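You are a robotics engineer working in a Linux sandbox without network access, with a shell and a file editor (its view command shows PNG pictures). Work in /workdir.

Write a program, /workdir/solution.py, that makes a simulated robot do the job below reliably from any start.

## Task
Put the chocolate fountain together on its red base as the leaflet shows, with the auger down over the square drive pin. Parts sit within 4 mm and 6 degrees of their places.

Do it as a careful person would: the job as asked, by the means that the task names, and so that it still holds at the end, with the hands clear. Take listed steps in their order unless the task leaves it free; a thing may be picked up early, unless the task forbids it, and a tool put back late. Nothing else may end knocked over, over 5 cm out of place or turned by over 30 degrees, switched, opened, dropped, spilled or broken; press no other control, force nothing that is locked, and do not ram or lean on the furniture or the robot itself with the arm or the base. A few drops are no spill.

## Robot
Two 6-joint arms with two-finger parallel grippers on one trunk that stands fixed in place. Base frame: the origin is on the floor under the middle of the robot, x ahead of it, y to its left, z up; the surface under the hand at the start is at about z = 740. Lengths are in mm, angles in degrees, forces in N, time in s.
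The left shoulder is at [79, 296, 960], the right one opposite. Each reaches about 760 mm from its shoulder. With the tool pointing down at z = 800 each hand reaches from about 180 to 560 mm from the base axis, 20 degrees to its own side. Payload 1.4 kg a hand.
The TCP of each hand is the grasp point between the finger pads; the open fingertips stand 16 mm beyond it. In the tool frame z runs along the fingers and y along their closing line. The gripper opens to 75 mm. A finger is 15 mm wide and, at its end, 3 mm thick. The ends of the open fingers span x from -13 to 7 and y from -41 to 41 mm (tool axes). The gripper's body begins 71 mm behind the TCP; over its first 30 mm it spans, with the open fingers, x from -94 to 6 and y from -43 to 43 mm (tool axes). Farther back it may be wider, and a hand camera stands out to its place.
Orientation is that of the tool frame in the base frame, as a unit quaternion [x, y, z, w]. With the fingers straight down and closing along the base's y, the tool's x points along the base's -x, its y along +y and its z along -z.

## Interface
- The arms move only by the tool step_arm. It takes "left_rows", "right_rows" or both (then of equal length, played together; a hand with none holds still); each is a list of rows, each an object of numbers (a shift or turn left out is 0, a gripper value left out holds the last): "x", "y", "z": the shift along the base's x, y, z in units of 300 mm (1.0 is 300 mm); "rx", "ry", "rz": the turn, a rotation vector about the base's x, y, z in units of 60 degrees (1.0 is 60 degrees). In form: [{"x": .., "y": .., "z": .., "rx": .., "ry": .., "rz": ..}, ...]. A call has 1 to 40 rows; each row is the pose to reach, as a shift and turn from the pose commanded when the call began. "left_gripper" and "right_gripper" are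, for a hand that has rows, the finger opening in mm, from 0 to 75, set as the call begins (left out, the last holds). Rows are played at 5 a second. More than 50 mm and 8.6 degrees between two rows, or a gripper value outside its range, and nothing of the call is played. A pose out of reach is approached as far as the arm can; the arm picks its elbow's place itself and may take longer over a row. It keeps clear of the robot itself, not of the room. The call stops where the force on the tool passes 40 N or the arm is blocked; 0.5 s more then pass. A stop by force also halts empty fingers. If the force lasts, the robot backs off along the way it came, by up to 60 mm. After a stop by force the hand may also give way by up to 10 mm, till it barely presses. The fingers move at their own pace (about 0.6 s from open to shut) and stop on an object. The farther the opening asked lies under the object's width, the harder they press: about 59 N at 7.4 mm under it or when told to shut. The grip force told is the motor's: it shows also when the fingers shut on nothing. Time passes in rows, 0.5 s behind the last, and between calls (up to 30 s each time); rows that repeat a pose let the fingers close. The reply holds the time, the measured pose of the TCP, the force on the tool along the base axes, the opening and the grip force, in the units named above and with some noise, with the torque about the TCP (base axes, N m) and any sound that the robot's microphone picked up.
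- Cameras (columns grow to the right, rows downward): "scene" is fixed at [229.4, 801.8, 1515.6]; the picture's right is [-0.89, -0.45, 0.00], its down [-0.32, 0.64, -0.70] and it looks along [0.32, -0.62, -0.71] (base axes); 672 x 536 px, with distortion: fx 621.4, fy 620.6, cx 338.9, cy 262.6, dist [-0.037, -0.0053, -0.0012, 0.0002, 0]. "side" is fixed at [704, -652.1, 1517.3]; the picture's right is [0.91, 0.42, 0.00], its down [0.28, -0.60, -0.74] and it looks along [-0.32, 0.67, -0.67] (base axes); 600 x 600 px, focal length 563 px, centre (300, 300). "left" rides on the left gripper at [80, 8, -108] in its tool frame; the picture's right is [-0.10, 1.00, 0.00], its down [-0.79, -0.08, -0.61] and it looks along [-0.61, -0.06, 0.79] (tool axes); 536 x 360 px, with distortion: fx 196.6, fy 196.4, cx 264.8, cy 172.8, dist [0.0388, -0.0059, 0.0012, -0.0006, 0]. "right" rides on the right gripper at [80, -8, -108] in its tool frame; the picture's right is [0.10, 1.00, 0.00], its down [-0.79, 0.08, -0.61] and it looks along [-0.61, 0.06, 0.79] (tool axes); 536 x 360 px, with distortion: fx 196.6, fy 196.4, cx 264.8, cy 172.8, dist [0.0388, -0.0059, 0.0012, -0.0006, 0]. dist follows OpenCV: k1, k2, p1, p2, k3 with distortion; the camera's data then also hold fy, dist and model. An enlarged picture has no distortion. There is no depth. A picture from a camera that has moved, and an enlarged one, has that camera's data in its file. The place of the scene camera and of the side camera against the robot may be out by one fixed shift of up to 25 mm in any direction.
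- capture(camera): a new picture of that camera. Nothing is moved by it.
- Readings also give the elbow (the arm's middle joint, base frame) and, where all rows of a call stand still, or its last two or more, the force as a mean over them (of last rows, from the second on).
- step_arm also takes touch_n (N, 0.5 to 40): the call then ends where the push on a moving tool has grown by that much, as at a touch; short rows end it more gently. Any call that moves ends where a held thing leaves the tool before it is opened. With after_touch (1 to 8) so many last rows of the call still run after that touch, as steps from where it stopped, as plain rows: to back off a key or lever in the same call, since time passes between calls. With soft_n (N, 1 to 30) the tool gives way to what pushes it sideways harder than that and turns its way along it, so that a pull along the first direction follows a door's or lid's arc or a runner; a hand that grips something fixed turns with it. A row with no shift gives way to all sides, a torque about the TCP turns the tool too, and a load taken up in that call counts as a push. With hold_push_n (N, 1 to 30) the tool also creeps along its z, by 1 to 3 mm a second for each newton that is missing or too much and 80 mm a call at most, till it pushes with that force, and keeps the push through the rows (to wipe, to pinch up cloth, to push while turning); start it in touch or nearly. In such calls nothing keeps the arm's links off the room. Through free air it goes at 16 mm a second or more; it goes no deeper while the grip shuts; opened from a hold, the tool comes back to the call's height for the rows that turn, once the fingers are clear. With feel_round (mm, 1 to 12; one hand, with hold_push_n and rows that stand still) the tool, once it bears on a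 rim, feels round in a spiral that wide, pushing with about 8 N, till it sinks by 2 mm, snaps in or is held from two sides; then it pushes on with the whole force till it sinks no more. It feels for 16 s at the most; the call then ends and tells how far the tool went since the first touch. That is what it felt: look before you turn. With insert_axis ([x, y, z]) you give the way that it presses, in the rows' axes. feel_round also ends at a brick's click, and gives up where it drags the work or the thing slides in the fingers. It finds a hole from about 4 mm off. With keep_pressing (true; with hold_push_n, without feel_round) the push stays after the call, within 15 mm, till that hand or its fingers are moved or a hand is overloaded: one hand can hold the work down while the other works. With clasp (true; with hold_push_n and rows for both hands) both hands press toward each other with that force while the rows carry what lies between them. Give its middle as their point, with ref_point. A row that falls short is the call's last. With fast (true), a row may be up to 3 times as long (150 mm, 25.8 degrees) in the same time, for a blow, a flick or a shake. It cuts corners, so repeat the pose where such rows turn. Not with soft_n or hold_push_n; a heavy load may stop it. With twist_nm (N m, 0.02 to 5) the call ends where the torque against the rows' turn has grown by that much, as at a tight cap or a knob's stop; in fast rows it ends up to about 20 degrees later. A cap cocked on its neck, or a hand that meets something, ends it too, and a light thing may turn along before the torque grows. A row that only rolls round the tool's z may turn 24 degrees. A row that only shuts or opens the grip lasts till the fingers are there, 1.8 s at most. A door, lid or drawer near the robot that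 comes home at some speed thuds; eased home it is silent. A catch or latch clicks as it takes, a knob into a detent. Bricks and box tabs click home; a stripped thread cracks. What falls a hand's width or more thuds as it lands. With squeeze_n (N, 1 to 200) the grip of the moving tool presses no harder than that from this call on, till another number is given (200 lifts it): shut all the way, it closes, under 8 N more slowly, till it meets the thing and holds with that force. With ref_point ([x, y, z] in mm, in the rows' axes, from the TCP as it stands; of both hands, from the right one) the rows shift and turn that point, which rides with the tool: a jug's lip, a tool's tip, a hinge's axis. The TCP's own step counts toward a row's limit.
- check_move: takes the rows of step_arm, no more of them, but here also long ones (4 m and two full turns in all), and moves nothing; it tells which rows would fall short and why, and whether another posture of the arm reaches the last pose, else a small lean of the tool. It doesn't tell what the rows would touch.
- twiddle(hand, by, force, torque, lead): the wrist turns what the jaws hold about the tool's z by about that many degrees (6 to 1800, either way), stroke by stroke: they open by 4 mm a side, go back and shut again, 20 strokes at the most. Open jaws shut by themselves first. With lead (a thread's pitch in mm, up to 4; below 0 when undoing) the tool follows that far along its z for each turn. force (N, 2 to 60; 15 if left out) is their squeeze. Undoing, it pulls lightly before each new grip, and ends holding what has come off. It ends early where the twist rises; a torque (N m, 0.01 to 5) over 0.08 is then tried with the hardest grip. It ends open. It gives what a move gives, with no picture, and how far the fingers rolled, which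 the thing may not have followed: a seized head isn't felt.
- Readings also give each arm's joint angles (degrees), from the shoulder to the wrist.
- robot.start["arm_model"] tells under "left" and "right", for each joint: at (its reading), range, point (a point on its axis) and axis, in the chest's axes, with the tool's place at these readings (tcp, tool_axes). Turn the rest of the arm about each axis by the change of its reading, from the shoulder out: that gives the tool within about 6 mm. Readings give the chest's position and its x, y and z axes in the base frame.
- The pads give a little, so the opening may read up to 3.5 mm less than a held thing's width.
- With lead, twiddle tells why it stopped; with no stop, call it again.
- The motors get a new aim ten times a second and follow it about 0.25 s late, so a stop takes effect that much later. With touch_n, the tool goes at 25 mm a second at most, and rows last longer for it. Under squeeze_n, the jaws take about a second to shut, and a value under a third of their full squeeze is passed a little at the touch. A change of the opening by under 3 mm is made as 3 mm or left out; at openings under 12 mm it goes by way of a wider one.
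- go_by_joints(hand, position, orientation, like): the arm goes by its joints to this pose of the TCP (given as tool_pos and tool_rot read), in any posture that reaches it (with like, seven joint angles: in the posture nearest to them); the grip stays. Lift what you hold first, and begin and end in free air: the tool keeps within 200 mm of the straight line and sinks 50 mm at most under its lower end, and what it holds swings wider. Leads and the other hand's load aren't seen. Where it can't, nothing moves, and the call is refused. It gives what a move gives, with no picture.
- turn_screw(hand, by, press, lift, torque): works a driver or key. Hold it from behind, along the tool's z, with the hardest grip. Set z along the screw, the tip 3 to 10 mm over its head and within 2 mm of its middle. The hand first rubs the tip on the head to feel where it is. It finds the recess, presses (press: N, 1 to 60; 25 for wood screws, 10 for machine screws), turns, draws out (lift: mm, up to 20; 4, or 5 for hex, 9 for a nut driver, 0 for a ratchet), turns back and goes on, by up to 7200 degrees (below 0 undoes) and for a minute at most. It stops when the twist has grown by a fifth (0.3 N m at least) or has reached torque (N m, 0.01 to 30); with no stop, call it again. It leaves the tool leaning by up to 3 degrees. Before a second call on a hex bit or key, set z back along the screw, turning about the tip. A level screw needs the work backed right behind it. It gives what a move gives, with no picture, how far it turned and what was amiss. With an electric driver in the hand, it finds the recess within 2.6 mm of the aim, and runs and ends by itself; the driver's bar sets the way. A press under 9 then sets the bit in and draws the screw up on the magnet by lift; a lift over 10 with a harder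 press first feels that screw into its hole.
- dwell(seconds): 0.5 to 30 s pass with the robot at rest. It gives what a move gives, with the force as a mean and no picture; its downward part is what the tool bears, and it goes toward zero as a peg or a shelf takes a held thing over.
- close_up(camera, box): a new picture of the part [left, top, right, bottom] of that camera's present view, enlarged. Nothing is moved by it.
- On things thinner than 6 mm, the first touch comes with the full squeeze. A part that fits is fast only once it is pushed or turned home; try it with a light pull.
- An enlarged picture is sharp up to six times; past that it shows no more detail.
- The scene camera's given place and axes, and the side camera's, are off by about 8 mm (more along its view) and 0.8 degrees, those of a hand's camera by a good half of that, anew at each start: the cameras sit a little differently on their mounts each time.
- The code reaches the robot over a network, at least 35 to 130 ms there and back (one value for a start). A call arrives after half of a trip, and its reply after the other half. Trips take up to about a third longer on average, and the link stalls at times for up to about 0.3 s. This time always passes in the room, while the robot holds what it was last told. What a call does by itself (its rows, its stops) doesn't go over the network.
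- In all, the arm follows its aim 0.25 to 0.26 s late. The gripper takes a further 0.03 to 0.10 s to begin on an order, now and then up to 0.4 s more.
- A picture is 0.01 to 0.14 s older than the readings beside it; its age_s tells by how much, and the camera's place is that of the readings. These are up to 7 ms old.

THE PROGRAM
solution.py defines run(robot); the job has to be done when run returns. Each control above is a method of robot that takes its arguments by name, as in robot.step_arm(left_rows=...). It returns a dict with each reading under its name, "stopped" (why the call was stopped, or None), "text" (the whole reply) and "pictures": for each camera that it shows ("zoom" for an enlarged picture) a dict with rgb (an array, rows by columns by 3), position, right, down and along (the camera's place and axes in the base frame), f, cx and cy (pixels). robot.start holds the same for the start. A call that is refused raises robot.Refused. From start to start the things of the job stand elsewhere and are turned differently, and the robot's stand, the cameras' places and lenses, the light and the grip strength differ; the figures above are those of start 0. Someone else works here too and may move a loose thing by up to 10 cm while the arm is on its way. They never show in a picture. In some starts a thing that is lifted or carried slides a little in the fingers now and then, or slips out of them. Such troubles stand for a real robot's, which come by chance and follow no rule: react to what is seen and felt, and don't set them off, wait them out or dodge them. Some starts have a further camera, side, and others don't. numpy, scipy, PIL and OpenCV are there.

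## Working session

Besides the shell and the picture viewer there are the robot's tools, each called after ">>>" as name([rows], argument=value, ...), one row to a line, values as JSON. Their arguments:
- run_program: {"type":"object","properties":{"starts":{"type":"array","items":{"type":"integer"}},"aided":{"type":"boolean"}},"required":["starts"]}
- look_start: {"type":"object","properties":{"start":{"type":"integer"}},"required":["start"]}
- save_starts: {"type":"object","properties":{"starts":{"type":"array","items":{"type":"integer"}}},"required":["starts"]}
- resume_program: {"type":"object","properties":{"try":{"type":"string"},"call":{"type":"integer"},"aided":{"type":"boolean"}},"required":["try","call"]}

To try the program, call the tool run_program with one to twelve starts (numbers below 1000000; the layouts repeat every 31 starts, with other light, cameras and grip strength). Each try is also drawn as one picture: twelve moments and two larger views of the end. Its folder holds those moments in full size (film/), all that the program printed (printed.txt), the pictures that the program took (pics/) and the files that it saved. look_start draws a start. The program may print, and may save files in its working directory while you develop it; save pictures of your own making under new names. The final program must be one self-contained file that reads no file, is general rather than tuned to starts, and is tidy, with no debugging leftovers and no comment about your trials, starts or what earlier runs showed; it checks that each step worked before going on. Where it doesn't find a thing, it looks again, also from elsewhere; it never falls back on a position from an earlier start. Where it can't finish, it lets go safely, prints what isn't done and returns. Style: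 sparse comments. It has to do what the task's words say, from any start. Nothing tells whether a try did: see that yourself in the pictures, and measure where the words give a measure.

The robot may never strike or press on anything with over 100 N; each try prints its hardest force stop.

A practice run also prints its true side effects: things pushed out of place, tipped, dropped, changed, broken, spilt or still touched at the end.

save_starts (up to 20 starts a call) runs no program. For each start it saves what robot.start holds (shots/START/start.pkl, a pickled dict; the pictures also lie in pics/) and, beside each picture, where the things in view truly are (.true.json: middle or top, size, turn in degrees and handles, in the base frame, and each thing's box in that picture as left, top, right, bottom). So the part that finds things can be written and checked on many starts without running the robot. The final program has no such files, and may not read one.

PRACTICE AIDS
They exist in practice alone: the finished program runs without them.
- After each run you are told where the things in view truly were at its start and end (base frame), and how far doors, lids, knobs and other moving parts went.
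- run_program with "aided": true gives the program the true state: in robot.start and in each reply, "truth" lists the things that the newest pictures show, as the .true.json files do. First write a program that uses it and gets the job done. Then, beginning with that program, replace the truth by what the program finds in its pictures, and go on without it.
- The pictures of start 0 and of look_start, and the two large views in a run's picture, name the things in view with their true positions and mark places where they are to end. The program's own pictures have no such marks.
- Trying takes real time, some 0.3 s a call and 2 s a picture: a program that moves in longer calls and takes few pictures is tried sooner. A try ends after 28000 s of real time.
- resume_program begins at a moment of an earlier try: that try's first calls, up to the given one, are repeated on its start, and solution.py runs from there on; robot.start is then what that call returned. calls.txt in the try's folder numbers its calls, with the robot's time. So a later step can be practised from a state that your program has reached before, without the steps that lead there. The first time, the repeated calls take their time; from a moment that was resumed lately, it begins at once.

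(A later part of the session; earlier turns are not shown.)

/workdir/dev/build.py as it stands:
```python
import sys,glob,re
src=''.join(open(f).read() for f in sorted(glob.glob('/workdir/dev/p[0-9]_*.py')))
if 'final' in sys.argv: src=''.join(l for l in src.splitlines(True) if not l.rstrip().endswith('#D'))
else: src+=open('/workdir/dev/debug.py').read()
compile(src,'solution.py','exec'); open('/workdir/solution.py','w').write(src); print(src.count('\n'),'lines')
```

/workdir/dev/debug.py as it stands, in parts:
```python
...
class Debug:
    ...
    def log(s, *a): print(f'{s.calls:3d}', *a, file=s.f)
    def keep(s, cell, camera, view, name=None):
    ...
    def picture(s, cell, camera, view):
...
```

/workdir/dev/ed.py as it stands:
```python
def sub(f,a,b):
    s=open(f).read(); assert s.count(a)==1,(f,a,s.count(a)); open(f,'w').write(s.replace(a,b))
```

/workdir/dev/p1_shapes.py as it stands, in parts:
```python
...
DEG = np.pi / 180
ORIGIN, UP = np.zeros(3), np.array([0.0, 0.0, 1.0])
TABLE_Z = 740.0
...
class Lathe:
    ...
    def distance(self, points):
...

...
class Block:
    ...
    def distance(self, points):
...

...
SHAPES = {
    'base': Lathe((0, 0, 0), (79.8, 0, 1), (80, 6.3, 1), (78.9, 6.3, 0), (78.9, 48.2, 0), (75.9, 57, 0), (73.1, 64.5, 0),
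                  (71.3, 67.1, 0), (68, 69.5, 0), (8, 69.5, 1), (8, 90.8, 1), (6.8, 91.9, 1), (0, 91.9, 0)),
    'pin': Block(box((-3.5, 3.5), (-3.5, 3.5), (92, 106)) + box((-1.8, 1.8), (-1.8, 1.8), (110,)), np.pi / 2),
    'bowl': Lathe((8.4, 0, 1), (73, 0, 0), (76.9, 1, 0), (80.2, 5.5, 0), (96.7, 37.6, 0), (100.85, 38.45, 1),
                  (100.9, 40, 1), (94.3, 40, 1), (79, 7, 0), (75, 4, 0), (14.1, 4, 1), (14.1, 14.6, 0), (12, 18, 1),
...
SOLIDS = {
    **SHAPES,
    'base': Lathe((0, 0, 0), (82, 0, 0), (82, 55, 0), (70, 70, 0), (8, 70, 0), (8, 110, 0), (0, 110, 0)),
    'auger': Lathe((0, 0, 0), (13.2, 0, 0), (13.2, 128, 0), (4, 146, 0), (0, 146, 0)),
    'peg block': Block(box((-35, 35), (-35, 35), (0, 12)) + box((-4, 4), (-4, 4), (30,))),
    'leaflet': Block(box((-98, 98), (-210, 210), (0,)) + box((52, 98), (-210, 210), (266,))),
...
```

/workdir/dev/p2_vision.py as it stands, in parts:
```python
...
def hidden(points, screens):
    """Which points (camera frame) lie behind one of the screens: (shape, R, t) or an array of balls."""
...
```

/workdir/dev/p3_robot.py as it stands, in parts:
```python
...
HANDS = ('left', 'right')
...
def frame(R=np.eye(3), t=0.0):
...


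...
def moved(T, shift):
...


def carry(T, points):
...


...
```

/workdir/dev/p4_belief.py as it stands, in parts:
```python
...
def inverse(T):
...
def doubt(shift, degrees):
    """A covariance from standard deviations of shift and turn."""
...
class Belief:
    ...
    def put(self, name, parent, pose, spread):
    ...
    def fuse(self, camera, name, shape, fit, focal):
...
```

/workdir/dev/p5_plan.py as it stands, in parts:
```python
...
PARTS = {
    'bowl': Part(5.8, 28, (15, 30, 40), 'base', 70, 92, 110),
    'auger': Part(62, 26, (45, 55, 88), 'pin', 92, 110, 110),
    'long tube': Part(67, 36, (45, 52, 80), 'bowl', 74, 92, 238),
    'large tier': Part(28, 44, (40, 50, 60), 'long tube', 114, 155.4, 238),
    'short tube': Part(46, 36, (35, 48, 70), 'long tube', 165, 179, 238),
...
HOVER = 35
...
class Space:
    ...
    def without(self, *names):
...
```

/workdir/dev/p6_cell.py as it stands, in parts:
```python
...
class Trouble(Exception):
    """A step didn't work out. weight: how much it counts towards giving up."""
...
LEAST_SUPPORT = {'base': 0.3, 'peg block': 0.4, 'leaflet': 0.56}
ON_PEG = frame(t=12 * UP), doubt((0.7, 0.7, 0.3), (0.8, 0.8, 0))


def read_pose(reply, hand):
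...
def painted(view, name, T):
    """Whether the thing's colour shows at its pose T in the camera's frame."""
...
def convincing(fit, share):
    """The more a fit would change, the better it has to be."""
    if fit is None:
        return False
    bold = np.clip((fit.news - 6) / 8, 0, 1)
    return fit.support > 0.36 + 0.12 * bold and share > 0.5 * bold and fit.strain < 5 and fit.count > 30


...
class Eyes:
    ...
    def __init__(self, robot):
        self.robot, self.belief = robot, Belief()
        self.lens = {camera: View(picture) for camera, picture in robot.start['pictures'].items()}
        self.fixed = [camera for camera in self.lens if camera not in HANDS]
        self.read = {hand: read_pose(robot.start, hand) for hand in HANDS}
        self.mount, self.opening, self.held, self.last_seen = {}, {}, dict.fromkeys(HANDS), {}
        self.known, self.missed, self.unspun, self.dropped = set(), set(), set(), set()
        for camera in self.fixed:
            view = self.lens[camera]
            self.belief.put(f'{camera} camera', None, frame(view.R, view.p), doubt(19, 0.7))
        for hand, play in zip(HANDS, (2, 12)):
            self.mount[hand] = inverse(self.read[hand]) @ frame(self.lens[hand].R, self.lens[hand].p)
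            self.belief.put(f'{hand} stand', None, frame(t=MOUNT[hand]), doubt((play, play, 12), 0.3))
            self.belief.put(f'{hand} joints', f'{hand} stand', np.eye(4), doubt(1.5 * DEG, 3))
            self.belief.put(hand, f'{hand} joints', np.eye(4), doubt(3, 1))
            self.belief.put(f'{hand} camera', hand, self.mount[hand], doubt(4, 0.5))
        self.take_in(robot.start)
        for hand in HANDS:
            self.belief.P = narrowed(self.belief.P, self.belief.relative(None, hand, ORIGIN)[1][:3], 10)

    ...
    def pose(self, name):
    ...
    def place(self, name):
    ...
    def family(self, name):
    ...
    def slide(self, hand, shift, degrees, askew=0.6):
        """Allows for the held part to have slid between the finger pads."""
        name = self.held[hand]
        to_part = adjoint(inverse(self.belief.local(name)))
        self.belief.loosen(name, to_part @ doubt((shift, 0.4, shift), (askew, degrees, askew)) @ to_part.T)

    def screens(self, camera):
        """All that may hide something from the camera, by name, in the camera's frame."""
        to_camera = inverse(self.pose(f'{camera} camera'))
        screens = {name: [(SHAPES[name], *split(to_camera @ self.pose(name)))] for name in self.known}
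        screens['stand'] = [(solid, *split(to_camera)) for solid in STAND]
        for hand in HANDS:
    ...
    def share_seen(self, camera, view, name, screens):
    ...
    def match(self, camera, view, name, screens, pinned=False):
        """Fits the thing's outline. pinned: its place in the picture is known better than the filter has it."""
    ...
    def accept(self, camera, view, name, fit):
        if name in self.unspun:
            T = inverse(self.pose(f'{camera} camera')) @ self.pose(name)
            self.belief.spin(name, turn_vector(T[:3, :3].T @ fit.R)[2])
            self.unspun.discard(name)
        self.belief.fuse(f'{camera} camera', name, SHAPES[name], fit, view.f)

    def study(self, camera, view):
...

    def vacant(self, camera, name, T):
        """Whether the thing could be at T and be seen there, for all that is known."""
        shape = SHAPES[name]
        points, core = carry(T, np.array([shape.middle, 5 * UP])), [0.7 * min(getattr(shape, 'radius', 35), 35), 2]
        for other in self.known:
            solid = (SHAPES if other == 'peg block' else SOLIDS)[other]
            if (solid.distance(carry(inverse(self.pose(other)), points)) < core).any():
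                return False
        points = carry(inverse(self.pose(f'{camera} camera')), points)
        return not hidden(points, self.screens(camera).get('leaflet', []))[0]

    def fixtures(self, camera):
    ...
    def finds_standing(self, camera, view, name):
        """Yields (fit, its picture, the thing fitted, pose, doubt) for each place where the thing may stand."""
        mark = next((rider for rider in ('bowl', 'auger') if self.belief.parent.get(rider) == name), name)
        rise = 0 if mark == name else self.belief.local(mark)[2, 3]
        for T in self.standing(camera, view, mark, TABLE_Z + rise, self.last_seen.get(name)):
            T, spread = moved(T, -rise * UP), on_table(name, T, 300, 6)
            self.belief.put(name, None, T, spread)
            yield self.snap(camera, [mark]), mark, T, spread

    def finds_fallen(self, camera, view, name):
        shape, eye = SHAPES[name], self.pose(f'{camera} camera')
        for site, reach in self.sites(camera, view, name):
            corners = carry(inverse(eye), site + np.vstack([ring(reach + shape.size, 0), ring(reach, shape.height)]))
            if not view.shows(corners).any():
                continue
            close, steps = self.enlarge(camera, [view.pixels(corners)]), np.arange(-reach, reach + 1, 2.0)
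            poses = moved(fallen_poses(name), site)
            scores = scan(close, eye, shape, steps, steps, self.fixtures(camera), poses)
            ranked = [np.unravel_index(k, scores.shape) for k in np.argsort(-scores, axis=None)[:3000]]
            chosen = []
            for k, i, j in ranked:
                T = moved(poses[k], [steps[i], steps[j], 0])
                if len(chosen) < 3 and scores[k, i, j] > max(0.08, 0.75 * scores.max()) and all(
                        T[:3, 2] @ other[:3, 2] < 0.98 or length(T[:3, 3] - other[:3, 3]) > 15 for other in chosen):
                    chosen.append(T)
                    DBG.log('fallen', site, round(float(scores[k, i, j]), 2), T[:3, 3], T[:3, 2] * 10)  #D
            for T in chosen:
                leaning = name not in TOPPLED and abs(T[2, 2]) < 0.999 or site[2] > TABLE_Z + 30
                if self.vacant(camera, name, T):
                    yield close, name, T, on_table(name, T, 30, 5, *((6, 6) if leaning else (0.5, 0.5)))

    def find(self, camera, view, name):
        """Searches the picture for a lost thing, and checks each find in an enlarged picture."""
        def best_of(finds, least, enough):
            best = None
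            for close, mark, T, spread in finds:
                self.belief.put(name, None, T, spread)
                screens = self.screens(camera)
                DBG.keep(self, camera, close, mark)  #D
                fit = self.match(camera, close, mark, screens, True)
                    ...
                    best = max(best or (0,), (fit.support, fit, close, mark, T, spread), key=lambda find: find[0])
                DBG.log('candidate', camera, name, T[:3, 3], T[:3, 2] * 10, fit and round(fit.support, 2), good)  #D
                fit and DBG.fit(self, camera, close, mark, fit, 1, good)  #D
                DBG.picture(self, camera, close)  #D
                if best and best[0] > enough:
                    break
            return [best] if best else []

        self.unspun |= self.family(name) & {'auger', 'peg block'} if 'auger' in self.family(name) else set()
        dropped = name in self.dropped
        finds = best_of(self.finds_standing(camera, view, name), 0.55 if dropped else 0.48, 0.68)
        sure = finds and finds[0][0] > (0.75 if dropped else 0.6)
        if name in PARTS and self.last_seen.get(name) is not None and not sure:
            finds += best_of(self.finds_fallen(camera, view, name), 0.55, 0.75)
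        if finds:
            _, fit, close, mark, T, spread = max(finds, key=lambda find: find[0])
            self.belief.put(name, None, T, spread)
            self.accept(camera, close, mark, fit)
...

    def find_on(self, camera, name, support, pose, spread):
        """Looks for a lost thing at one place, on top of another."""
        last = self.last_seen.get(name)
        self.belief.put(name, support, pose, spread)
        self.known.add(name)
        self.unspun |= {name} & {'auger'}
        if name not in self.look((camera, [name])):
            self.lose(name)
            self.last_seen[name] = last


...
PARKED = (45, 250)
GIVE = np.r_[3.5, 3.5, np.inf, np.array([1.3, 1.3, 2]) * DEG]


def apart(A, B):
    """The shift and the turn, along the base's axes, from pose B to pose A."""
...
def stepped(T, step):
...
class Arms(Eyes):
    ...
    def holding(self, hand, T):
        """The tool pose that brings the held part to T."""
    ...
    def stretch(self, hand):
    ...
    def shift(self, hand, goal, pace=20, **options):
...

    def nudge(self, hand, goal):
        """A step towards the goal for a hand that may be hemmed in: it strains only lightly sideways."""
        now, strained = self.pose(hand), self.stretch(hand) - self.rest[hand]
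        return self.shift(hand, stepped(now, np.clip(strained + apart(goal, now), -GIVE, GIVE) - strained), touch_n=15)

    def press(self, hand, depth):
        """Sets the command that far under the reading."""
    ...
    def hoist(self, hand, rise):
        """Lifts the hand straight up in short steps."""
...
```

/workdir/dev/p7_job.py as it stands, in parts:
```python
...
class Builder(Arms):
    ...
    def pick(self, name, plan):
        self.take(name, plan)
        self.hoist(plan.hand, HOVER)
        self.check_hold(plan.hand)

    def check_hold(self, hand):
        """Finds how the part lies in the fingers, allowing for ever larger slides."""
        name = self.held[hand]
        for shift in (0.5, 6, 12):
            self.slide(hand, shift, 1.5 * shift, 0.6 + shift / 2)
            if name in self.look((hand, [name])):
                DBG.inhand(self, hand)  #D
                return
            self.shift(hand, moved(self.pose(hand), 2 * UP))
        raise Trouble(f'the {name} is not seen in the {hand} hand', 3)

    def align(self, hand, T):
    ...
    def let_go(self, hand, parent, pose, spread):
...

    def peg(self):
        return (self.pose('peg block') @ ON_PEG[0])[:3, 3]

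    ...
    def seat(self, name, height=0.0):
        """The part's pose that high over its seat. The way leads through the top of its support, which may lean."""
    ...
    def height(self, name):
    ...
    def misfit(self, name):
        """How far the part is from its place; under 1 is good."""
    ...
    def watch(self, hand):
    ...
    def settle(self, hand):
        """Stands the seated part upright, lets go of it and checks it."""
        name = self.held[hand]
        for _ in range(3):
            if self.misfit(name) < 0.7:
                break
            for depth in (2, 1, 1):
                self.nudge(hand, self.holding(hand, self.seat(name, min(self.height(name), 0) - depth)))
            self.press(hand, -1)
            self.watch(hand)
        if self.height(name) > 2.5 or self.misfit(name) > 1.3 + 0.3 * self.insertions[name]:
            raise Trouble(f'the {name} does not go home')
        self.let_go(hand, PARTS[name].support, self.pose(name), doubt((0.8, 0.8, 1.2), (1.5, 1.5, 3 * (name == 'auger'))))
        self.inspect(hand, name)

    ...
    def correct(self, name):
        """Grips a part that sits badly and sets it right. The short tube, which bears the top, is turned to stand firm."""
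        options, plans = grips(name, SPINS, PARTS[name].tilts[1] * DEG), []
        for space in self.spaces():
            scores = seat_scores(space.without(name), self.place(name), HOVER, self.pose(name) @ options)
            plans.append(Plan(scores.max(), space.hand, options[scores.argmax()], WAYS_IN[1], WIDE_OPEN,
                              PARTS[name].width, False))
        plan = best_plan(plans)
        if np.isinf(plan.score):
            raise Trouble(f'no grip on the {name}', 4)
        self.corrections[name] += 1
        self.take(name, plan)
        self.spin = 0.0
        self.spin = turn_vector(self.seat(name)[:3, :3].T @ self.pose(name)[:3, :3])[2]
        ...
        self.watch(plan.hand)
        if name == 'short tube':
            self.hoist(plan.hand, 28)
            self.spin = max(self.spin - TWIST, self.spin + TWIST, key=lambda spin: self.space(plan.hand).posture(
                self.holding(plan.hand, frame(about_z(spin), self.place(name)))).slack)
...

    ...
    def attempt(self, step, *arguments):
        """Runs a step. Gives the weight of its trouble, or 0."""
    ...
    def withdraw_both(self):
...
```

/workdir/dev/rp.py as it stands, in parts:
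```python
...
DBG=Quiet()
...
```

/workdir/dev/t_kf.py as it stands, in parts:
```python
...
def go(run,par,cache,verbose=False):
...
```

```bash
cd /workdir/runs; ls 016_start51; grep 'TRUE base\|TRUE bowl' 016_start51/log.txt | tail -5; cat 016_start51/printed.txt | tail; du -sh /workdir/runs; df -h /workdir | tail -1; cat ../dev/p2_vision.py | sed -n 1,270p
```

```text
calls.txt
dbg
film
film.png
log.txt
moves.pkl
pics
printed.txt
solution.py
 85    TRUE bowl [397.0, 268.0, 848.0] [826.0, 869.0] tilt 1 yaw -170.0
 86    TRUE bowl [397.0, 268.0, 840.0] [818.0, 862.0] tilt 1 yaw -170.0
 87    TRUE bowl [397.0, 268.0, 836.0] [814.0, 857.0] tilt 1 yaw -170.0
 88    TRUE bowl [397.0, 268.0, 833.0] [812.0, 854.0] tilt 1 yaw -170.0
 89    TRUE bowl [397.0, 268.0, 830.0] [810.0, 851.0] tilt 0 yaw -170.0
Setback: the auger was dropped on purpose
Setback: the large tier was dropped on purpose
Setback: the large tier is not seen in the left hand
Setback: the short tube slipped out of the left hand
Setback: the small tier was dropped on purpose
Setback: the small tier slipped out of the left hand
The fountain is put together.
7.5G	/workdir/runs
/dev/vda        252G  9.3G   72G  12% /


# ---------------------------------------------------------------- pictures

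class View:
    """A picture without distortion. Poses here are in its camera's frame: x right, y down, z ahead."""

    def __init__(self, picture):
        rgb = np.ascontiguousarray(picture['rgb'])
        self.f, self.centre = picture['f'], np.array([picture['cx'], picture['cy']]) - 0.5
        self.size = np.array(rgb.shape[1::-1])
        if picture.get('dist') is not None:
            lens = np.array([[self.f, 0, self.centre[0]], [0, picture['fy'], self.centre[1]], [0, 0, 1]])
            plain = np.array([[self.f, 0, self.centre[0]], [0, self.f, self.centre[1]], [0, 0, 1]])
            maps = cv2.initUndistortRectifyMap(lens, np.array(picture['dist'], float), None, plain,
                                               rgb.shape[1::-1], cv2.CV_32FC1)
            rgb = cv2.remap(rgb, *maps, cv2.INTER_CUBIC, borderMode=cv2.BORDER_REPLICATE)
        self.rgb = rgb
        self.image = cv2.GaussianBlur(rgb.astype(np.float32), (0, 0), 0.7)
        self.grain = 1.5 * np.median(length(self.image[::3, 2::3][:, :-1] - self.image[::3, :-2:3][:, :-1])) / 3.5
        u, _, vt = np.linalg.svd(np.array([picture['right'], picture['down'], picture['along']]).T)
        self.R, self.p = u @ vt, np.array(picture['position'], float)
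        self.cache = {}

    def pixels(self, points):
        return points[..., :2] / np.maximum(points[..., 2:], 1.0) * self.f + self.centre

    def shows(self, points, border=3):
        uv = self.pixels(points)
        return (points[..., 2] > 15) & (uv > border).all(-1) & (uv < self.size - 1 - border).all(-1)

    def normals(self, points, tangents):
        return unit(self.pixels(points + 0.01 * tangents) - self.pixels(points))[..., ::-1] * [1, -1]

    def redness(self, points):
        x, y = np.round(self.pixels(points[self.shows(points)])).astype(int).T
        colours = self.image[y, x] + 3
        return np.percentile((colours[:, 0] - colours[:, 2]) / colours.sum(1), 70) if len(x) else 0.0

    def responses(self, shrink):
        """For eight directions, how much each pixel stands out as an edge across that direction."""
        if shrink not in self.cache:
            image = cv2.resize(self.image, None, fx=1 / shrink, fy=1 / shrink, interpolation=cv2.INTER_AREA)
            gx, gy = cv2.Sobel(image, -1, 1, 0) / 8, cv2.Sobel(image, -1, 0, 1) / 8
            xx, xy, yy = (gx * gx).mean(2), (gx * gy).mean(2), (gy * gy).mean(2)
            maps = []
            for a in np.arange(8) * np.pi / 8:
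                c, s = float(np.cos(a)), float(np.sin(a))
                across = np.maximum(xx * c * c + 2 * xy * c * s + yy * s * s, 0)
                edge = np.maximum(np.sqrt(across) - 1.3 * np.sqrt(np.maximum(xx + yy - across, 0)), 0)
                edge = edge / (edge + np.float32(2 + self.grain))
                maps.append(cv2.GaussianBlur(edge, (0, 0), 0.8) - cv2.GaussianBlur(edge, (0, 0), 6))
            self.cache[shrink] = np.array(maps)
        return self.cache[shrink]

    def crossings(self, uv, normals, reach):
        """Offsets and strengths of the edges met along each normal."""
        steps = np.arange(-reach - 1, reach + 1.01, 0.5)
        line = 0
        for side in (-1.5, 0, 1.5):
            at = (uv + side * normals[:, ::-1] * [1, -1])[:, None] + steps[:, None] * normals[:, None]
            line = line + cv2.remap(self.image, at.astype(np.float32), None, cv2.INTER_LINEAR,
                                    borderMode=cv2.BORDER_REPLICATE)
        slope = length(line[:, 2:] - line[:, :-2]) / (3 * np.sqrt(3))
        a, b, c = slope[:, :-2], slope[:, 1:-1], slope[:, 2:]
        peak = (b > a) & (b >= c)
        return steps[2:-2] + 0.25 * (a - c) / np.where(peak, a - 2 * b + c, -1), np.where(peak, b, 0)


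def direction_bins(normals):
    return np.round(np.arctan2(normals[..., 1], normals[..., 0]) * 8 / np.pi).astype(int) % 8


def hidden(points, screens):
    """Which points (camera frame) lie behind one of the screens: (shape, R, t) or an array of balls."""
    out, ray, far = np.zeros(len(points), bool), unit(points), length(points)
    for screen in screens:
        balls = screen if isinstance(screen, np.ndarray) else \
            np.r_[screen[1] @ screen[0].middle + screen[2], screen[0].size][None]
        along = np.clip(ray @ balls[:, :3].T, 0, far[:, None])
        near = (length(along[..., None] * ray[:, None] - balls[:, :3]) < balls[:, 3]).any(1) & ~out
        if near.any() and not isinstance(screen, np.ndarray):
            shape, R, t = screen
            near[near] = shape.hides((points[near] - t) @ R, -t @ R)
        out |= near
    return out


def outline(view, shape, R, t, screens, spacing):
    """The shape's visible edge points and tangents, in its own frame, about spacing pixels apart."""
    distance = max(length(R @ shape.middle + t), 60)
    points, tangents = shape.edges(-t @ R, spacing * distance / view.f)
    keep = view.shows(points @ R.T + t)
    keep[keep] = ~hidden(points[keep] @ R.T + t, screens)
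    return points[keep], tangents[keep]


def shifted(shape, R, t, step):
    """The pose after a shift of the shape's middle and a turn about it."""
    turned = turn(step[3:]) @ R
    return turned, t + step[:3] + (R - turned) @ shape.middle


def difference(shape, R, t, R0, t0):
    return np.r_[t - t0 + (R - R0) @ shape.middle, turn_vector(R @ R0.T)]


def edge_rates(view, points, normals, middle):
    """Pixels that each edge point moves along its normal, per shift and turn about the middle."""
    pull = np.c_[normals, -(normals * points[:, :2]).sum(1) / points[:, 2]] * view.f / points[:, 2:]
    return np.c_[pull, np.cross(points - middle, pull)]


def guesses(view, shape, R, t, spread, screens, count):
    """Searches the poses within the covariance spread. Gives the best few as (score, R, t)."""
    points, tangents = outline(view, shape, R, t, screens, 4)
    if len(points) < 12:
        return []
    middle, seen = R @ shape.middle + t, points @ R.T + t
    shrink = int(np.clip(np.ptp(view.pixels(seen), axis=0).max() / 130 + 0.5, 1, 3))
    pick = np.unique(np.linspace(0, len(points) - 1, 150).astype(int))
    points, tangents, seen = points[pick], tangents[pick], seen[pick]
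    normals = view.normals(seen, tangents @ R.T)
    slide = np.array([edge_rates(view, seen, 0 * normals + axis, middle).mean(0) for axis in np.eye(2)]) / shrink
    warp = edge_rates(view, seen, normals, middle) / shrink - normals @ slide
    values, vectors = np.linalg.eigh(spread)
    root = vectors * np.sqrt(np.maximum(values, 0))
    values, axes = np.linalg.eigh(root.T @ warp.T @ warp @ root / len(warp))
    sigmas, axes = np.sqrt(np.maximum(values, 1e-9)), root @ axes
    pitch = 1.0
    while np.prod(2 * (2.6 * sigmas / pitch).astype(int) + 1.0) > 500:
        pitch *= 1.15
    reach = (2.6 * sigmas / pitch).astype(int)
    grid = np.array(list(itertools.product(*[np.arange(-n, n + 1) * pitch / s for n, s in zip(reach, sigmas)])))
    rest = slide @ (axes * np.where(reach > 0, pitch / sigmas / 2, 1))
    play = rest @ rest.T + 2 * np.eye(2)
    wx, wy = np.minimum(3.2 * np.sqrt(np.diag(play)), 70).astype(int)
    offsets = np.stack(np.meshgrid(np.arange(-wx, wx + 1), np.arange(-wy, wy + 1)), -1)
    penalty = 0.004 * ((offsets @ np.linalg.inv(play)) * offsets).sum(-1)
    maps = np.pad(view.responses(shrink), ((0, 0), (2 * wy + 1,) * 2, (2 * wx + 1,) * 2))
    windows = np.lib.stride_tricks.sliding_window_view(maps, penalty.shape, (1, 2))
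    found = []
    for u in grid[length(grid) < 3.2]:
        R1, t1 = shifted(shape, R, t, axes @ u)
        seen = points @ R1.T + t1
        x, y = np.round((view.pixels(seen) + 0.5) / shrink - 0.5).astype(int).T + [[wx + 1], [wy + 1]]
        score = windows[direction_bins(view.normals(seen, tangents @ R1.T)), np.clip(y, 0, windows.shape[1] - 1),
                        np.clip(x, 0, windows.shape[2] - 1)].mean(0) - penalty
        best = np.unravel_index(score.argmax(), score.shape)
        t1 = t1 + np.r_[offsets[best] * shrink * seen[:, 2].mean() / view.f, 0]
        found.append((score[best] - 0.004 * u @ u, R1, t1, view.pixels(points @ R1.T + t1)))
    chosen = []
    for guess in sorted(found, key=lambda g: -g[0]):
        if all(length(guess[3] - other[3]).mean() > 2 * shrink for other in chosen):
            chosen.append(guess)
        if len(chosen) == count:
            break
    return [guess[:3] for guess in chosen]


class Fit:
    """A pose drawn onto the picture's edges, with its information and how much of the outline supports it."""

    def __init__(self, view, shape, R, t, prior, screens, widths=(5, 4, 3, 2.5, 2, 1.6, 1.2, 1, 0.8, 0.8, 0.8)):
        self.R, self.t, self.support, self.count, self.merit, self.strain = R, t, 0.0, 0, -np.inf, 0.0
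        R0, t0, spread = prior
        firmness = np.linalg.inv(spread + np.diag([0.3 ** 2] * 3 + [(0.15 * DEG) ** 2] * 3))
        faint = 1.2 + 1.5 * view.grain
        for k, width in enumerate(widths):
            if k % 3 == 0:
                points, tangents = outline(view, shape, self.R, self.t, screens, 3.5)
                if len(points) < 12:
                    return
            seen = points @ self.R.T + self.t
            uv, normals = view.pixels(seen), view.normals(seen, tangents @ self.R.T)
            if k % 3 == 0:
                alone = self.apart(uv, normals)
            offsets, strengths = view.crossings(uv, normals, int(3 * width + 3))
            clear = strengths ** 2 / (strengths ** 2 + faint ** 2)
            best = np.arange(len(uv)), (clear * strengths ** 0.5 * np.exp(-0.5 * (offsets / width) ** 2)).argmax(1)
            miss = offsets[best]
            weight = 2 * alone * clear[best] / (1 + (miss / (0.8 * width)) ** 2) ** 2
            rates = edge_rates(view, seen, normals, self.R @ shape.middle + self.t)
            self.information, pull = rates.T @ (rates * weight[:, None]), rates.T @ (weight * miss)
            away = difference(shape, self.R, self.t, R0, t0)
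            step = np.linalg.solve(self.information + firmness, pull - firmness @ away)
            self.R, self.t = shifted(shape, self.R, self.t, step)
            self.pull = pull - self.information @ step
        near = [(clear * np.exp(-0.5 * ((offsets - d) / 0.7) ** 2)).max(1) for d in (0, -3.5, 3.5)]
        self.count = len(uv)
        self.support = np.average(near[0] - 0.5 * np.minimum(near[1], near[2]), weights=alone)
        self.strain = np.sqrt(away @ firmness @ away)
        self.merit = self.support * self.count / (self.count + 25) - 0.004 * self.strain ** 2

    @staticmethod
    def apart(uv, normals):
        """Low weights for edges so close together that the picture merges them."""
        pairs = cKDTree(uv).query_pairs(3.2, output_type='ndarray')
        i, j = pairs.T
        gap = np.abs(((uv[i] - uv[j]) * unit(normals[i] + normals[j] * np.sign(
            (normals[i] * normals[j]).sum(1, keepdims=True)))).sum(1))
        weight = np.ones(len(uv))
        weight[pairs[(gap > 0.5) & (gap < 2.6)].ravel()] = 0.25
        return weight


def locate(view, shape, R, t, spread, screens, any_spin=False):
    """The best fit of the shape around the expected pose, or None."""
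    priors = [(R, t, spread)]
    if any_spin and shape.period:
        count = max(6, int(shape.period / (30 * DEG)))
        spin = np.r_[0, 0, 0, R[:, 2]] * shape.period / count / 2
        priors = [(R @ turn(UP * shape.period * k / count), t, spread + np.outer(spin, spin)) for k in range(count)]
    starts = [(guess, prior) for prior in priors for guess in guesses(view, shape, *prior, screens, 4)]
    starts = sorted(starts, key=lambda s: -s[0][0])[:4 if len(priors) == 1 else 6]
    fits = [Fit(view, shape, *guess[1:], prior, screens) for guess, prior in starts
            if guess[0] > 0.6 * starts[0][0][0]]
    return max(fits, key=lambda fit: fit.merit, default=None)


def scan(view, camera, shape, xs, ys, screens, poses):
    """Edge scores of the shape in each of the poses, shifted by each x and y. camera: its own pose."""
    Rc, pc = split(camera)
    scores = np.zeros((len(poses), len(xs), len(ys)), np.float32)
    middles = carry(poses, shape.middle[None])[:, 0]
    grid = (np.stack(np.broadcast_arrays(xs[:, None], ys, 0), -1) + middles[0] - pc) @ Rc
    visible = view.shows(grid, 0)
    visible[visible] = ~hidden(grid[visible], screens)
    cell = max(8, int(0.13 * np.median(length(grid)) / (xs[1] - xs[0])))
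    for i, j in itertools.product(range(0, len(xs), cell), range(0, len(ys), cell)):
        part = np.s_[i:i + cell, j:j + cell]
        if not visible[part].any():
            continue
        places = grid[part][visible[part]]
        scale = view.f / length(places.mean(0))
        shrink = int(np.clip(scale * (xs[1] - xs[0]) / 2 + 0.5, 1, 4))
        maps = view.responses(shrink)
        for score, T in zip(scores, poses):
            R, feet = Rc.T @ T[:3, :3], places + (T[:3, 3] - middles[0]) @ Rc
            points, tangents = shape.edges(-feet.mean(0) @ R, 2.5 * shrink / scale)
            pick = np.unique(np.linspace(0, len(points) - 1, 110).astype(int))
            points, tangents = points[pick] @ R.T, tangents[pick] @ R.T
            seen = (feet[:, None] + points).astype(np.float32)
            x, y = (((seen[..., k] / np.maximum(seen[..., 2], 1) * view.f + float(view.centre[k]) + 0.5)
                     / shrink).astype(int) for k in range(2))
            inside = (x >= 1) & (x < maps.shape[2] - 1) & (y >= 1) & (y < maps.shape[1] - 1)
            at = (direction_bins(view.normals(points + feet.mean(0), tangents)) * maps.shape[1] + y) * maps.shape[2] + x
            score[part][visible[part]] = (maps.ravel()[at * inside] * inside).sum(1) / (len(points) + 10)
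    return scores


def peaks(score, size, least):
    """Indices of the local maxima, the highest first."""
    found = np.argwhere((score == cv2.dilate(score, np.ones((size, size)))) & (score > least))
    return found[np.argsort(-score[tuple(found.T)])]


def clutter(view, grid, screens):
    """How much each place of the grid (camera frame) is ringed by edges that none of the screens accounts for."""
    free = view.shows(grid)
    free[free] = ~hidden(grid[free], screens)
    free, uv = cv2.erode(np.float32(free), np.ones((5, 5))), np.float32(view.pixels(grid))
    edges = [cv2.remap(cv2.dilate(edges, np.ones((3, 3))), uv, None, cv2.INTER_LINEAR) for edges in view.responses(1)]
    return np.sort([cv2.GaussianBlur(np.maximum(e - 0.1, 0) * free, (0, 0), 7) for e in edges], 0)[:5].mean(0)
```

```bash
cd /workdir/dev; mkdir -p old/v4; cp p[0-9]_*.py old/v4/; cat > e1.py <<'EOF'
from ed import sub
f='p6_cell.py'
sub(f,"""    return fit.support > 0.36 + 0.12 * bold and share > 0.5 * bold and fit.strain < 5 and fit.count > 30
""","""    whole = share > 0.5 * bold or fit.support > 0.72
    return fit.support > 0.36 + 0.12 * bold and whole and fit.strain < 5 and fit.count > 30
""")
sub(f,"""        self.mount, self.opening, self.held, self.last_seen = {}, {}, dict.fromkeys(HANDS), {}
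""","""        self.mount, self.opening, self.held, self.last_seen = {}, {}, dict.fromkeys(HANDS), {}
        self.best_support = Counter()
""")
sub(f,"""            self.unspun.discard(name)
        self.belief.fuse(""","""            self.unspun.discard(name)
        self.best_support[name] = max(self.best_support[name], fit.support)
        self.belief.fuse(""")
sub(f,'''    def vacant(self, camera, name, T):
        """Whether the thing could be at T and be seen there, for all that is known."""
        shape = SHAPES[name]
        points, core = carry(T, np.array([shape.middle, 5 * UP])), [0.7 * min(getattr(shape, 'radius', 35), 35), 2]
        for other in self.known:
            solid = (SHAPES if other == 'peg block' else SOLIDS)[other]
            if (solid.distance(carry(inverse(self.pose(other)), points)) < core).any():
                return False
        points = carry(inverse(self.pose(f'{camera} camera')), points)
        return not hidden(points, self.screens(camera).get('leaflet', []))[0]
''','''    def rivals(self, name, T):
        """The known things whose place this one would take at T."""
        shape, solids = SHAPES[name], {**SOLIDS, 'peg block': SHAPES['peg block']}
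        points, core = carry(T, np.array([shape.middle, 5 * UP])), [0.7 * min(getattr(shape, 'radius', 35), 35), 2]
        return {other for other in self.known
                if (solids[other].distance(carry(inverse(self.pose(other)), points)) < core).any()}

    def doubtful(self, name):
        """Whether a part that stands on the table may have been mistaken for another."""
        return name in PARTS and self.belief.parent[name] is None and self.best_support[name] < 0.65

    def vacant(self, camera, name, T):
        """Whether the thing could be at T and be seen there, for all that is known."""
        middle = carry(inverse(self.pose(f'{camera} camera')) @ T, SHAPES[name].middle[None])
        return all(map(self.doubtful, self.rivals(name, T))) and not hidden(middle, self.screens(camera).get('leaflet', []))[0]
''')
sub(f,'''        """Yields (fit, its picture, the thing fitted, pose, doubt) for each place where the thing may stand."""
''','''        """Yields (enlarged picture, the thing to fit in it, pose, doubt) for each place where the thing may stand."""
''')
sub(f,'''    def finds_fallen(self, camera, view, name):
''','''    def finds_fallen(self, camera, view, name):
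        """Yields the same for each way in which the part may have fallen."""
''')
a=open(f).read()
i=a.index('    def find(self, camera, view, name):'); j=a.index('    def find_on(')
a=a[:i]+'''    def best_find(self, camera, name, finds, least, enough):
        """Checks the finds in their pictures until one has enough support. Gives the best with more than the least."""
        best = Find(0)
        for close, mark, T, spread in finds:
            self.belief.put(name, None, T, spread)
            rivals = self.rivals(mark, self.pose(mark))
            screens = {other: group for other, group in self.screens(camera).items() if other not in rivals}
            DBG.keep(self, camera, close, mark)  #D
            fit = self.match(camera, close, mark, screens, True)
            needed = max([best.support, LEAST_SUPPORT.get(mark, least)] + [self.best_support[r] + 0.05 for r in rivals])
            good = fit and fit.support > needed and painted(close, mark, frame(fit.R, fit.t))
            if good and self.share_seen(camera, close, mark, screens) > 0.45:
                best = Find(fit.support, fit, close, mark, T, spread, rivals)
            DBG.log('candidate', camera, name, T[:3, 3], T[:3, 2] * 10, fit and round(fit.support, 2), good, rivals)  #D
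            fit and DBG.fit(self, camera, close, mark, fit, 1, good)  #D
            DBG.picture(self, camera, close)  #D
            if best.support > enough:
                break
        return best

    def find(self, camera, view, name):
        """Searches the picture for a lost thing: standing, or else fallen."""
        if 'auger' in self.family(name):
            self.unspun |= self.family(name)
        least, sure = (0.55, 0.75) if name in self.dropped else (0.48, 0.6)
        best = self.best_find(camera, name, self.finds_standing(camera, view, name), least, 0.68)
        if name in PARTS and self.last_seen.get(name) is not None and best.support < sure:
            fallen = self.best_find(camera, name, self.finds_fallen(camera, view, name), max(best.support, 0.55), 0.75)
            best = fallen if fallen.support else best
        if best.support:
            self.known -= best.rivals
            self.best_support[best.mark] = 0
            self.belief.put(name, None, best.pose, best.spread)
            self.accept(camera, best.view, best.mark, best.fit)
            self.known |= self.family(name) - {'pin'}

'''+a[j:]
open(f,'w').write(a)
sub(f,"""ON_PEG = frame(t=12 * UP), doubt((0.7, 0.7, 0.3), (0.8, 0.8, 0))
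""","""ON_PEG = frame(t=12 * UP), doubt((0.7, 0.7, 0.3), (0.8, 0.8, 0))
Find = namedtuple('Find', 'support fit view mark pose spread rivals', defaults=(None,) * 6)
""")
sub(f,'''    def nudge(self, hand, goal):
        """A step towards the goal for a hand that may be hemmed in: it strains only lightly sideways."""
        now, strained = self.pose(hand), self.stretch(hand) - self.rest[hand]
        return self.shift(hand, stepped(now, np.clip(strained + apart(goal, now), -GIVE, GIVE) - strained), touch_n=15)
''','''    def nudge(self, hand, goal, give=3.5):
        """A step towards the goal for a hand that may be hemmed in: it strains sideways by give at most."""
        now, strained = self.pose(hand), self.stretch(hand) - self.rest[hand]
        most = np.r_[give, give, np.inf, np.array([1.3, 1.3, 2]) * DEG]
        return self.shift(hand, stepped(now, np.clip(strained + apart(goal, now), -most, most) - strained), touch_n=15)
''')
sub(f,"""GIVE = np.r_[3.5, 3.5, np.inf, np.array([1.3, 1.3, 2]) * DEG]
""","")

f='p7_job.py'
sub(f,'''        self.hoist(plan.hand, HOVER)
        self.check_hold(plan.hand)

    def check_hold(self, hand):
        """Finds how the part lies in the fingers, allowing for ever larger slides."""
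        name = self.held[hand]
''','''        self.hoist(plan.hand, HOVER)
        self.check_hold(plan.hand)

    def check_hold(self, hand):
        """Finds how the part lies in the fingers, allowing for ever larger slides. A rescue can do without."""
        name = self.held[hand]
''')
sub(f,'''        raise Trouble(f'the {name} is not seen in the {hand} hand', 3)
''','''        if not self.taken[hand].rescue:
            raise Trouble(f'the {name} is not seen in the {hand} hand', 3)
''')
sub(f,'''    def peg(self):
''','''    def abandon(self, hand):
        """Lowers the held part where it is until it touches, and lets go."""
        self.shift(hand, moved(self.pose(hand), UP * (TABLE_Z + 15 - self.place(hand)[2])), 5, touch_n=12)
        name = self.held[hand]
        self.let_go(hand, None, self.pose(name), doubt(5, 5))

    def peg(self):
''')
sub(f,'''        name = self.held[hand]
        for _ in range(3):
            if self.misfit(name) < 0.7:
                break
            for depth in (2, 1, 1):
                self.nudge(hand, self.holding(hand, self.seat(name, min(self.height(name), 0) - depth)))
            self.press(hand, -1)
            self.watch(hand)
''','''        name, before = self.held[hand], np.inf
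        for _ in range(3):
            if not 0.7 < self.misfit(name) < before + 0.05:
                break
            before = self.misfit(name)
            # a push on a tier would tip the tower
            for depth in (0, 0, 0) if 'tier' in name else (2, 1, 1):
                self.nudge(hand, self.holding(hand, self.seat(name, self.height(name) - depth)), 7)
            self.press(hand, -1)
            self.watch(hand)
''')
sub(f,'''        """Grips a part that sits badly and sets it right. The short tube, which bears the top, is turned to stand firm."""
''','''        """Grips a part that sits badly and sets it right. One that can rock on its seat is turned to stand firm."""
''')
sub(f,'''        if name == 'short tube':
            self.hoist(plan.hand, 28)
''','''        if name in ('short tube', 'crown'):
            self.hoist(plan.hand, 28)
''')
sub(f,'''            for _ in range(3):
                if self.held[hand] and self.attempt(self.set_down, hand):
                    self.withdraw_both()
''','''            for step in (self.set_down, self.set_down, self.abandon):
                if self.held[hand] and self.attempt(step, hand):
                    self.withdraw_both()
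''')
EOF
PYTHONPATH=. python3 e1.py && python3 build.py && python3 lint.py; grep -n "unspun" p6_cell.py | head -20; cat rp.py | head -40; ls
```

```text
2250 lines
unused __getattr__
69:        self.known, self.missed, self.unspun, self.dropped = set(), set(), set(), set()
182:        fit = locate(view, shape, *split(T), spread, others, name in self.unspun)
207:        if name in self.unspun:
210:            self.unspun.discard(name)
361:            self.unspun |= self.family(name)
379:        self.unspun |= {name} & {'auger'}
# offline replay helpers
import glob,pickle,io
exec(''.join(open(f).read() for f in sorted(glob.glob('/workdir/dev/p[0-9]_*.py')))+open('/workdir/dev/debug.py').read())
from mont import mont
class Quiet:
    def __init__(s): s.fits=[]
    def __getattr__(s,k): return lambda *a,**kw: None
    def fit(s,cell,camera,view,name,fit,share,ok): s.fits.append((name,fit,share,ok))
DBG=Quiet()
def load(run,n=None):
    f=run if n is None else glob.glob(f'/workdir/runs/{run}*/dbg/{n:03d}.pkl')[0]
    d=pickle.load(open(f,'rb')); c=Builder.__new__(Builder); c.__dict__=d['cell']; c.belief=Belief(); c.belief.__dict__=d['belief']
    v=View(dict(d['view'],rgb=cv2.imdecode(d['view']['png'],1))); c.truth=d['truth']
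    return c,d['camera'],v,d['name']
def draw(im,v,sh,R,t,scr=(),col=(255,255,0),k=1):
    P,_=outline(v,sh,R,t,scr,6/k)
    for u in ((v.pixels(P@R.T+t)+.5)*k-.5).round().astype(int): im[u[1]:u[1]+2,u[0]:u[0]+2]=col
ba.py
build.py
core0.py
debug.py
dv.py
e1.py
e2.py
ed.py
err_005_start0.pkl
err_005_start12.pkl
f1.py
fake.py
inj.sh
lint.py
m1.py
m2.py
m3.py
m4.py
m4b.py
m5.py
mont.py
old
p1_shapes.py
p2_vision.py
p3_robot.py
p4_belief.py
p5_plan.py
p6_cell.py
p7_job.py
poses0.pkl
prof0.py
rp.py
settles.py
slips.py
t.py
t_aug.py
t_blk.py
t_err.py
t_fing.py
t_kf.py
t_lie.py
t_look.py
t_plan.py
t_scan.py
x_base.py
x_drop.py
x_inject.py
z1.py
z2.py
z3.py
z4.py
z5.py
z6.py
z7.py
```

```bash
cd /workdir/dev; cat > e1.py <<'EOF'
from ed import sub
sub('p6_cell.py',"""            self.unspun |= self.family(name)
""","""            self.unspun |= self.family(name) & {'auger', 'peg block'}
""")
EOF
PYTHONPATH=. python3 e1.py && python3 build.py && python3 lint.py; cat fake.py | head -50; rm -rf /workdir/runs/*/pics
```

```text
2250 lines
unused __getattr__
# smoke test without the robot: start pictures only
import pickle,sys,os,numpy as np,cv2
os.makedirs('/tmp/fk',exist_ok=True); os.chdir('/tmp/fk')
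exec(open('/workdir/solution.py').read())
class R:
    class Refused(Exception): pass
    def __init__(s,n): s.start=pickle.load(open(f'/workdir/shots/{n}/start.pkl','rb'))
    def dwell(s,**k): return s.start
    def step_arm(s,**k): return s.start
    def capture(s,camera): return s.start
    def close_up(s,camera,box):
        p=s.start['pictures'][camera]; v=View(p); k=v.size[0]/(box[2]-box[0])
        im=cv2.warpAffine(v.rgb,np.array([[k,0,(.5-box[0])*k-.5],[0,k,(.5-box[1])*k-.5]]),tuple(v.size),flags=cv2.INTER_CUBIC)
        return {'pictures':{'zoom':dict(p,rgb=im,dist=None,f=p['f']*k,cx=(p['cx']-box[0])*k,cy=(p['cy']-box[1])*k)}}
run(R(int(sys.argv[1])))
```

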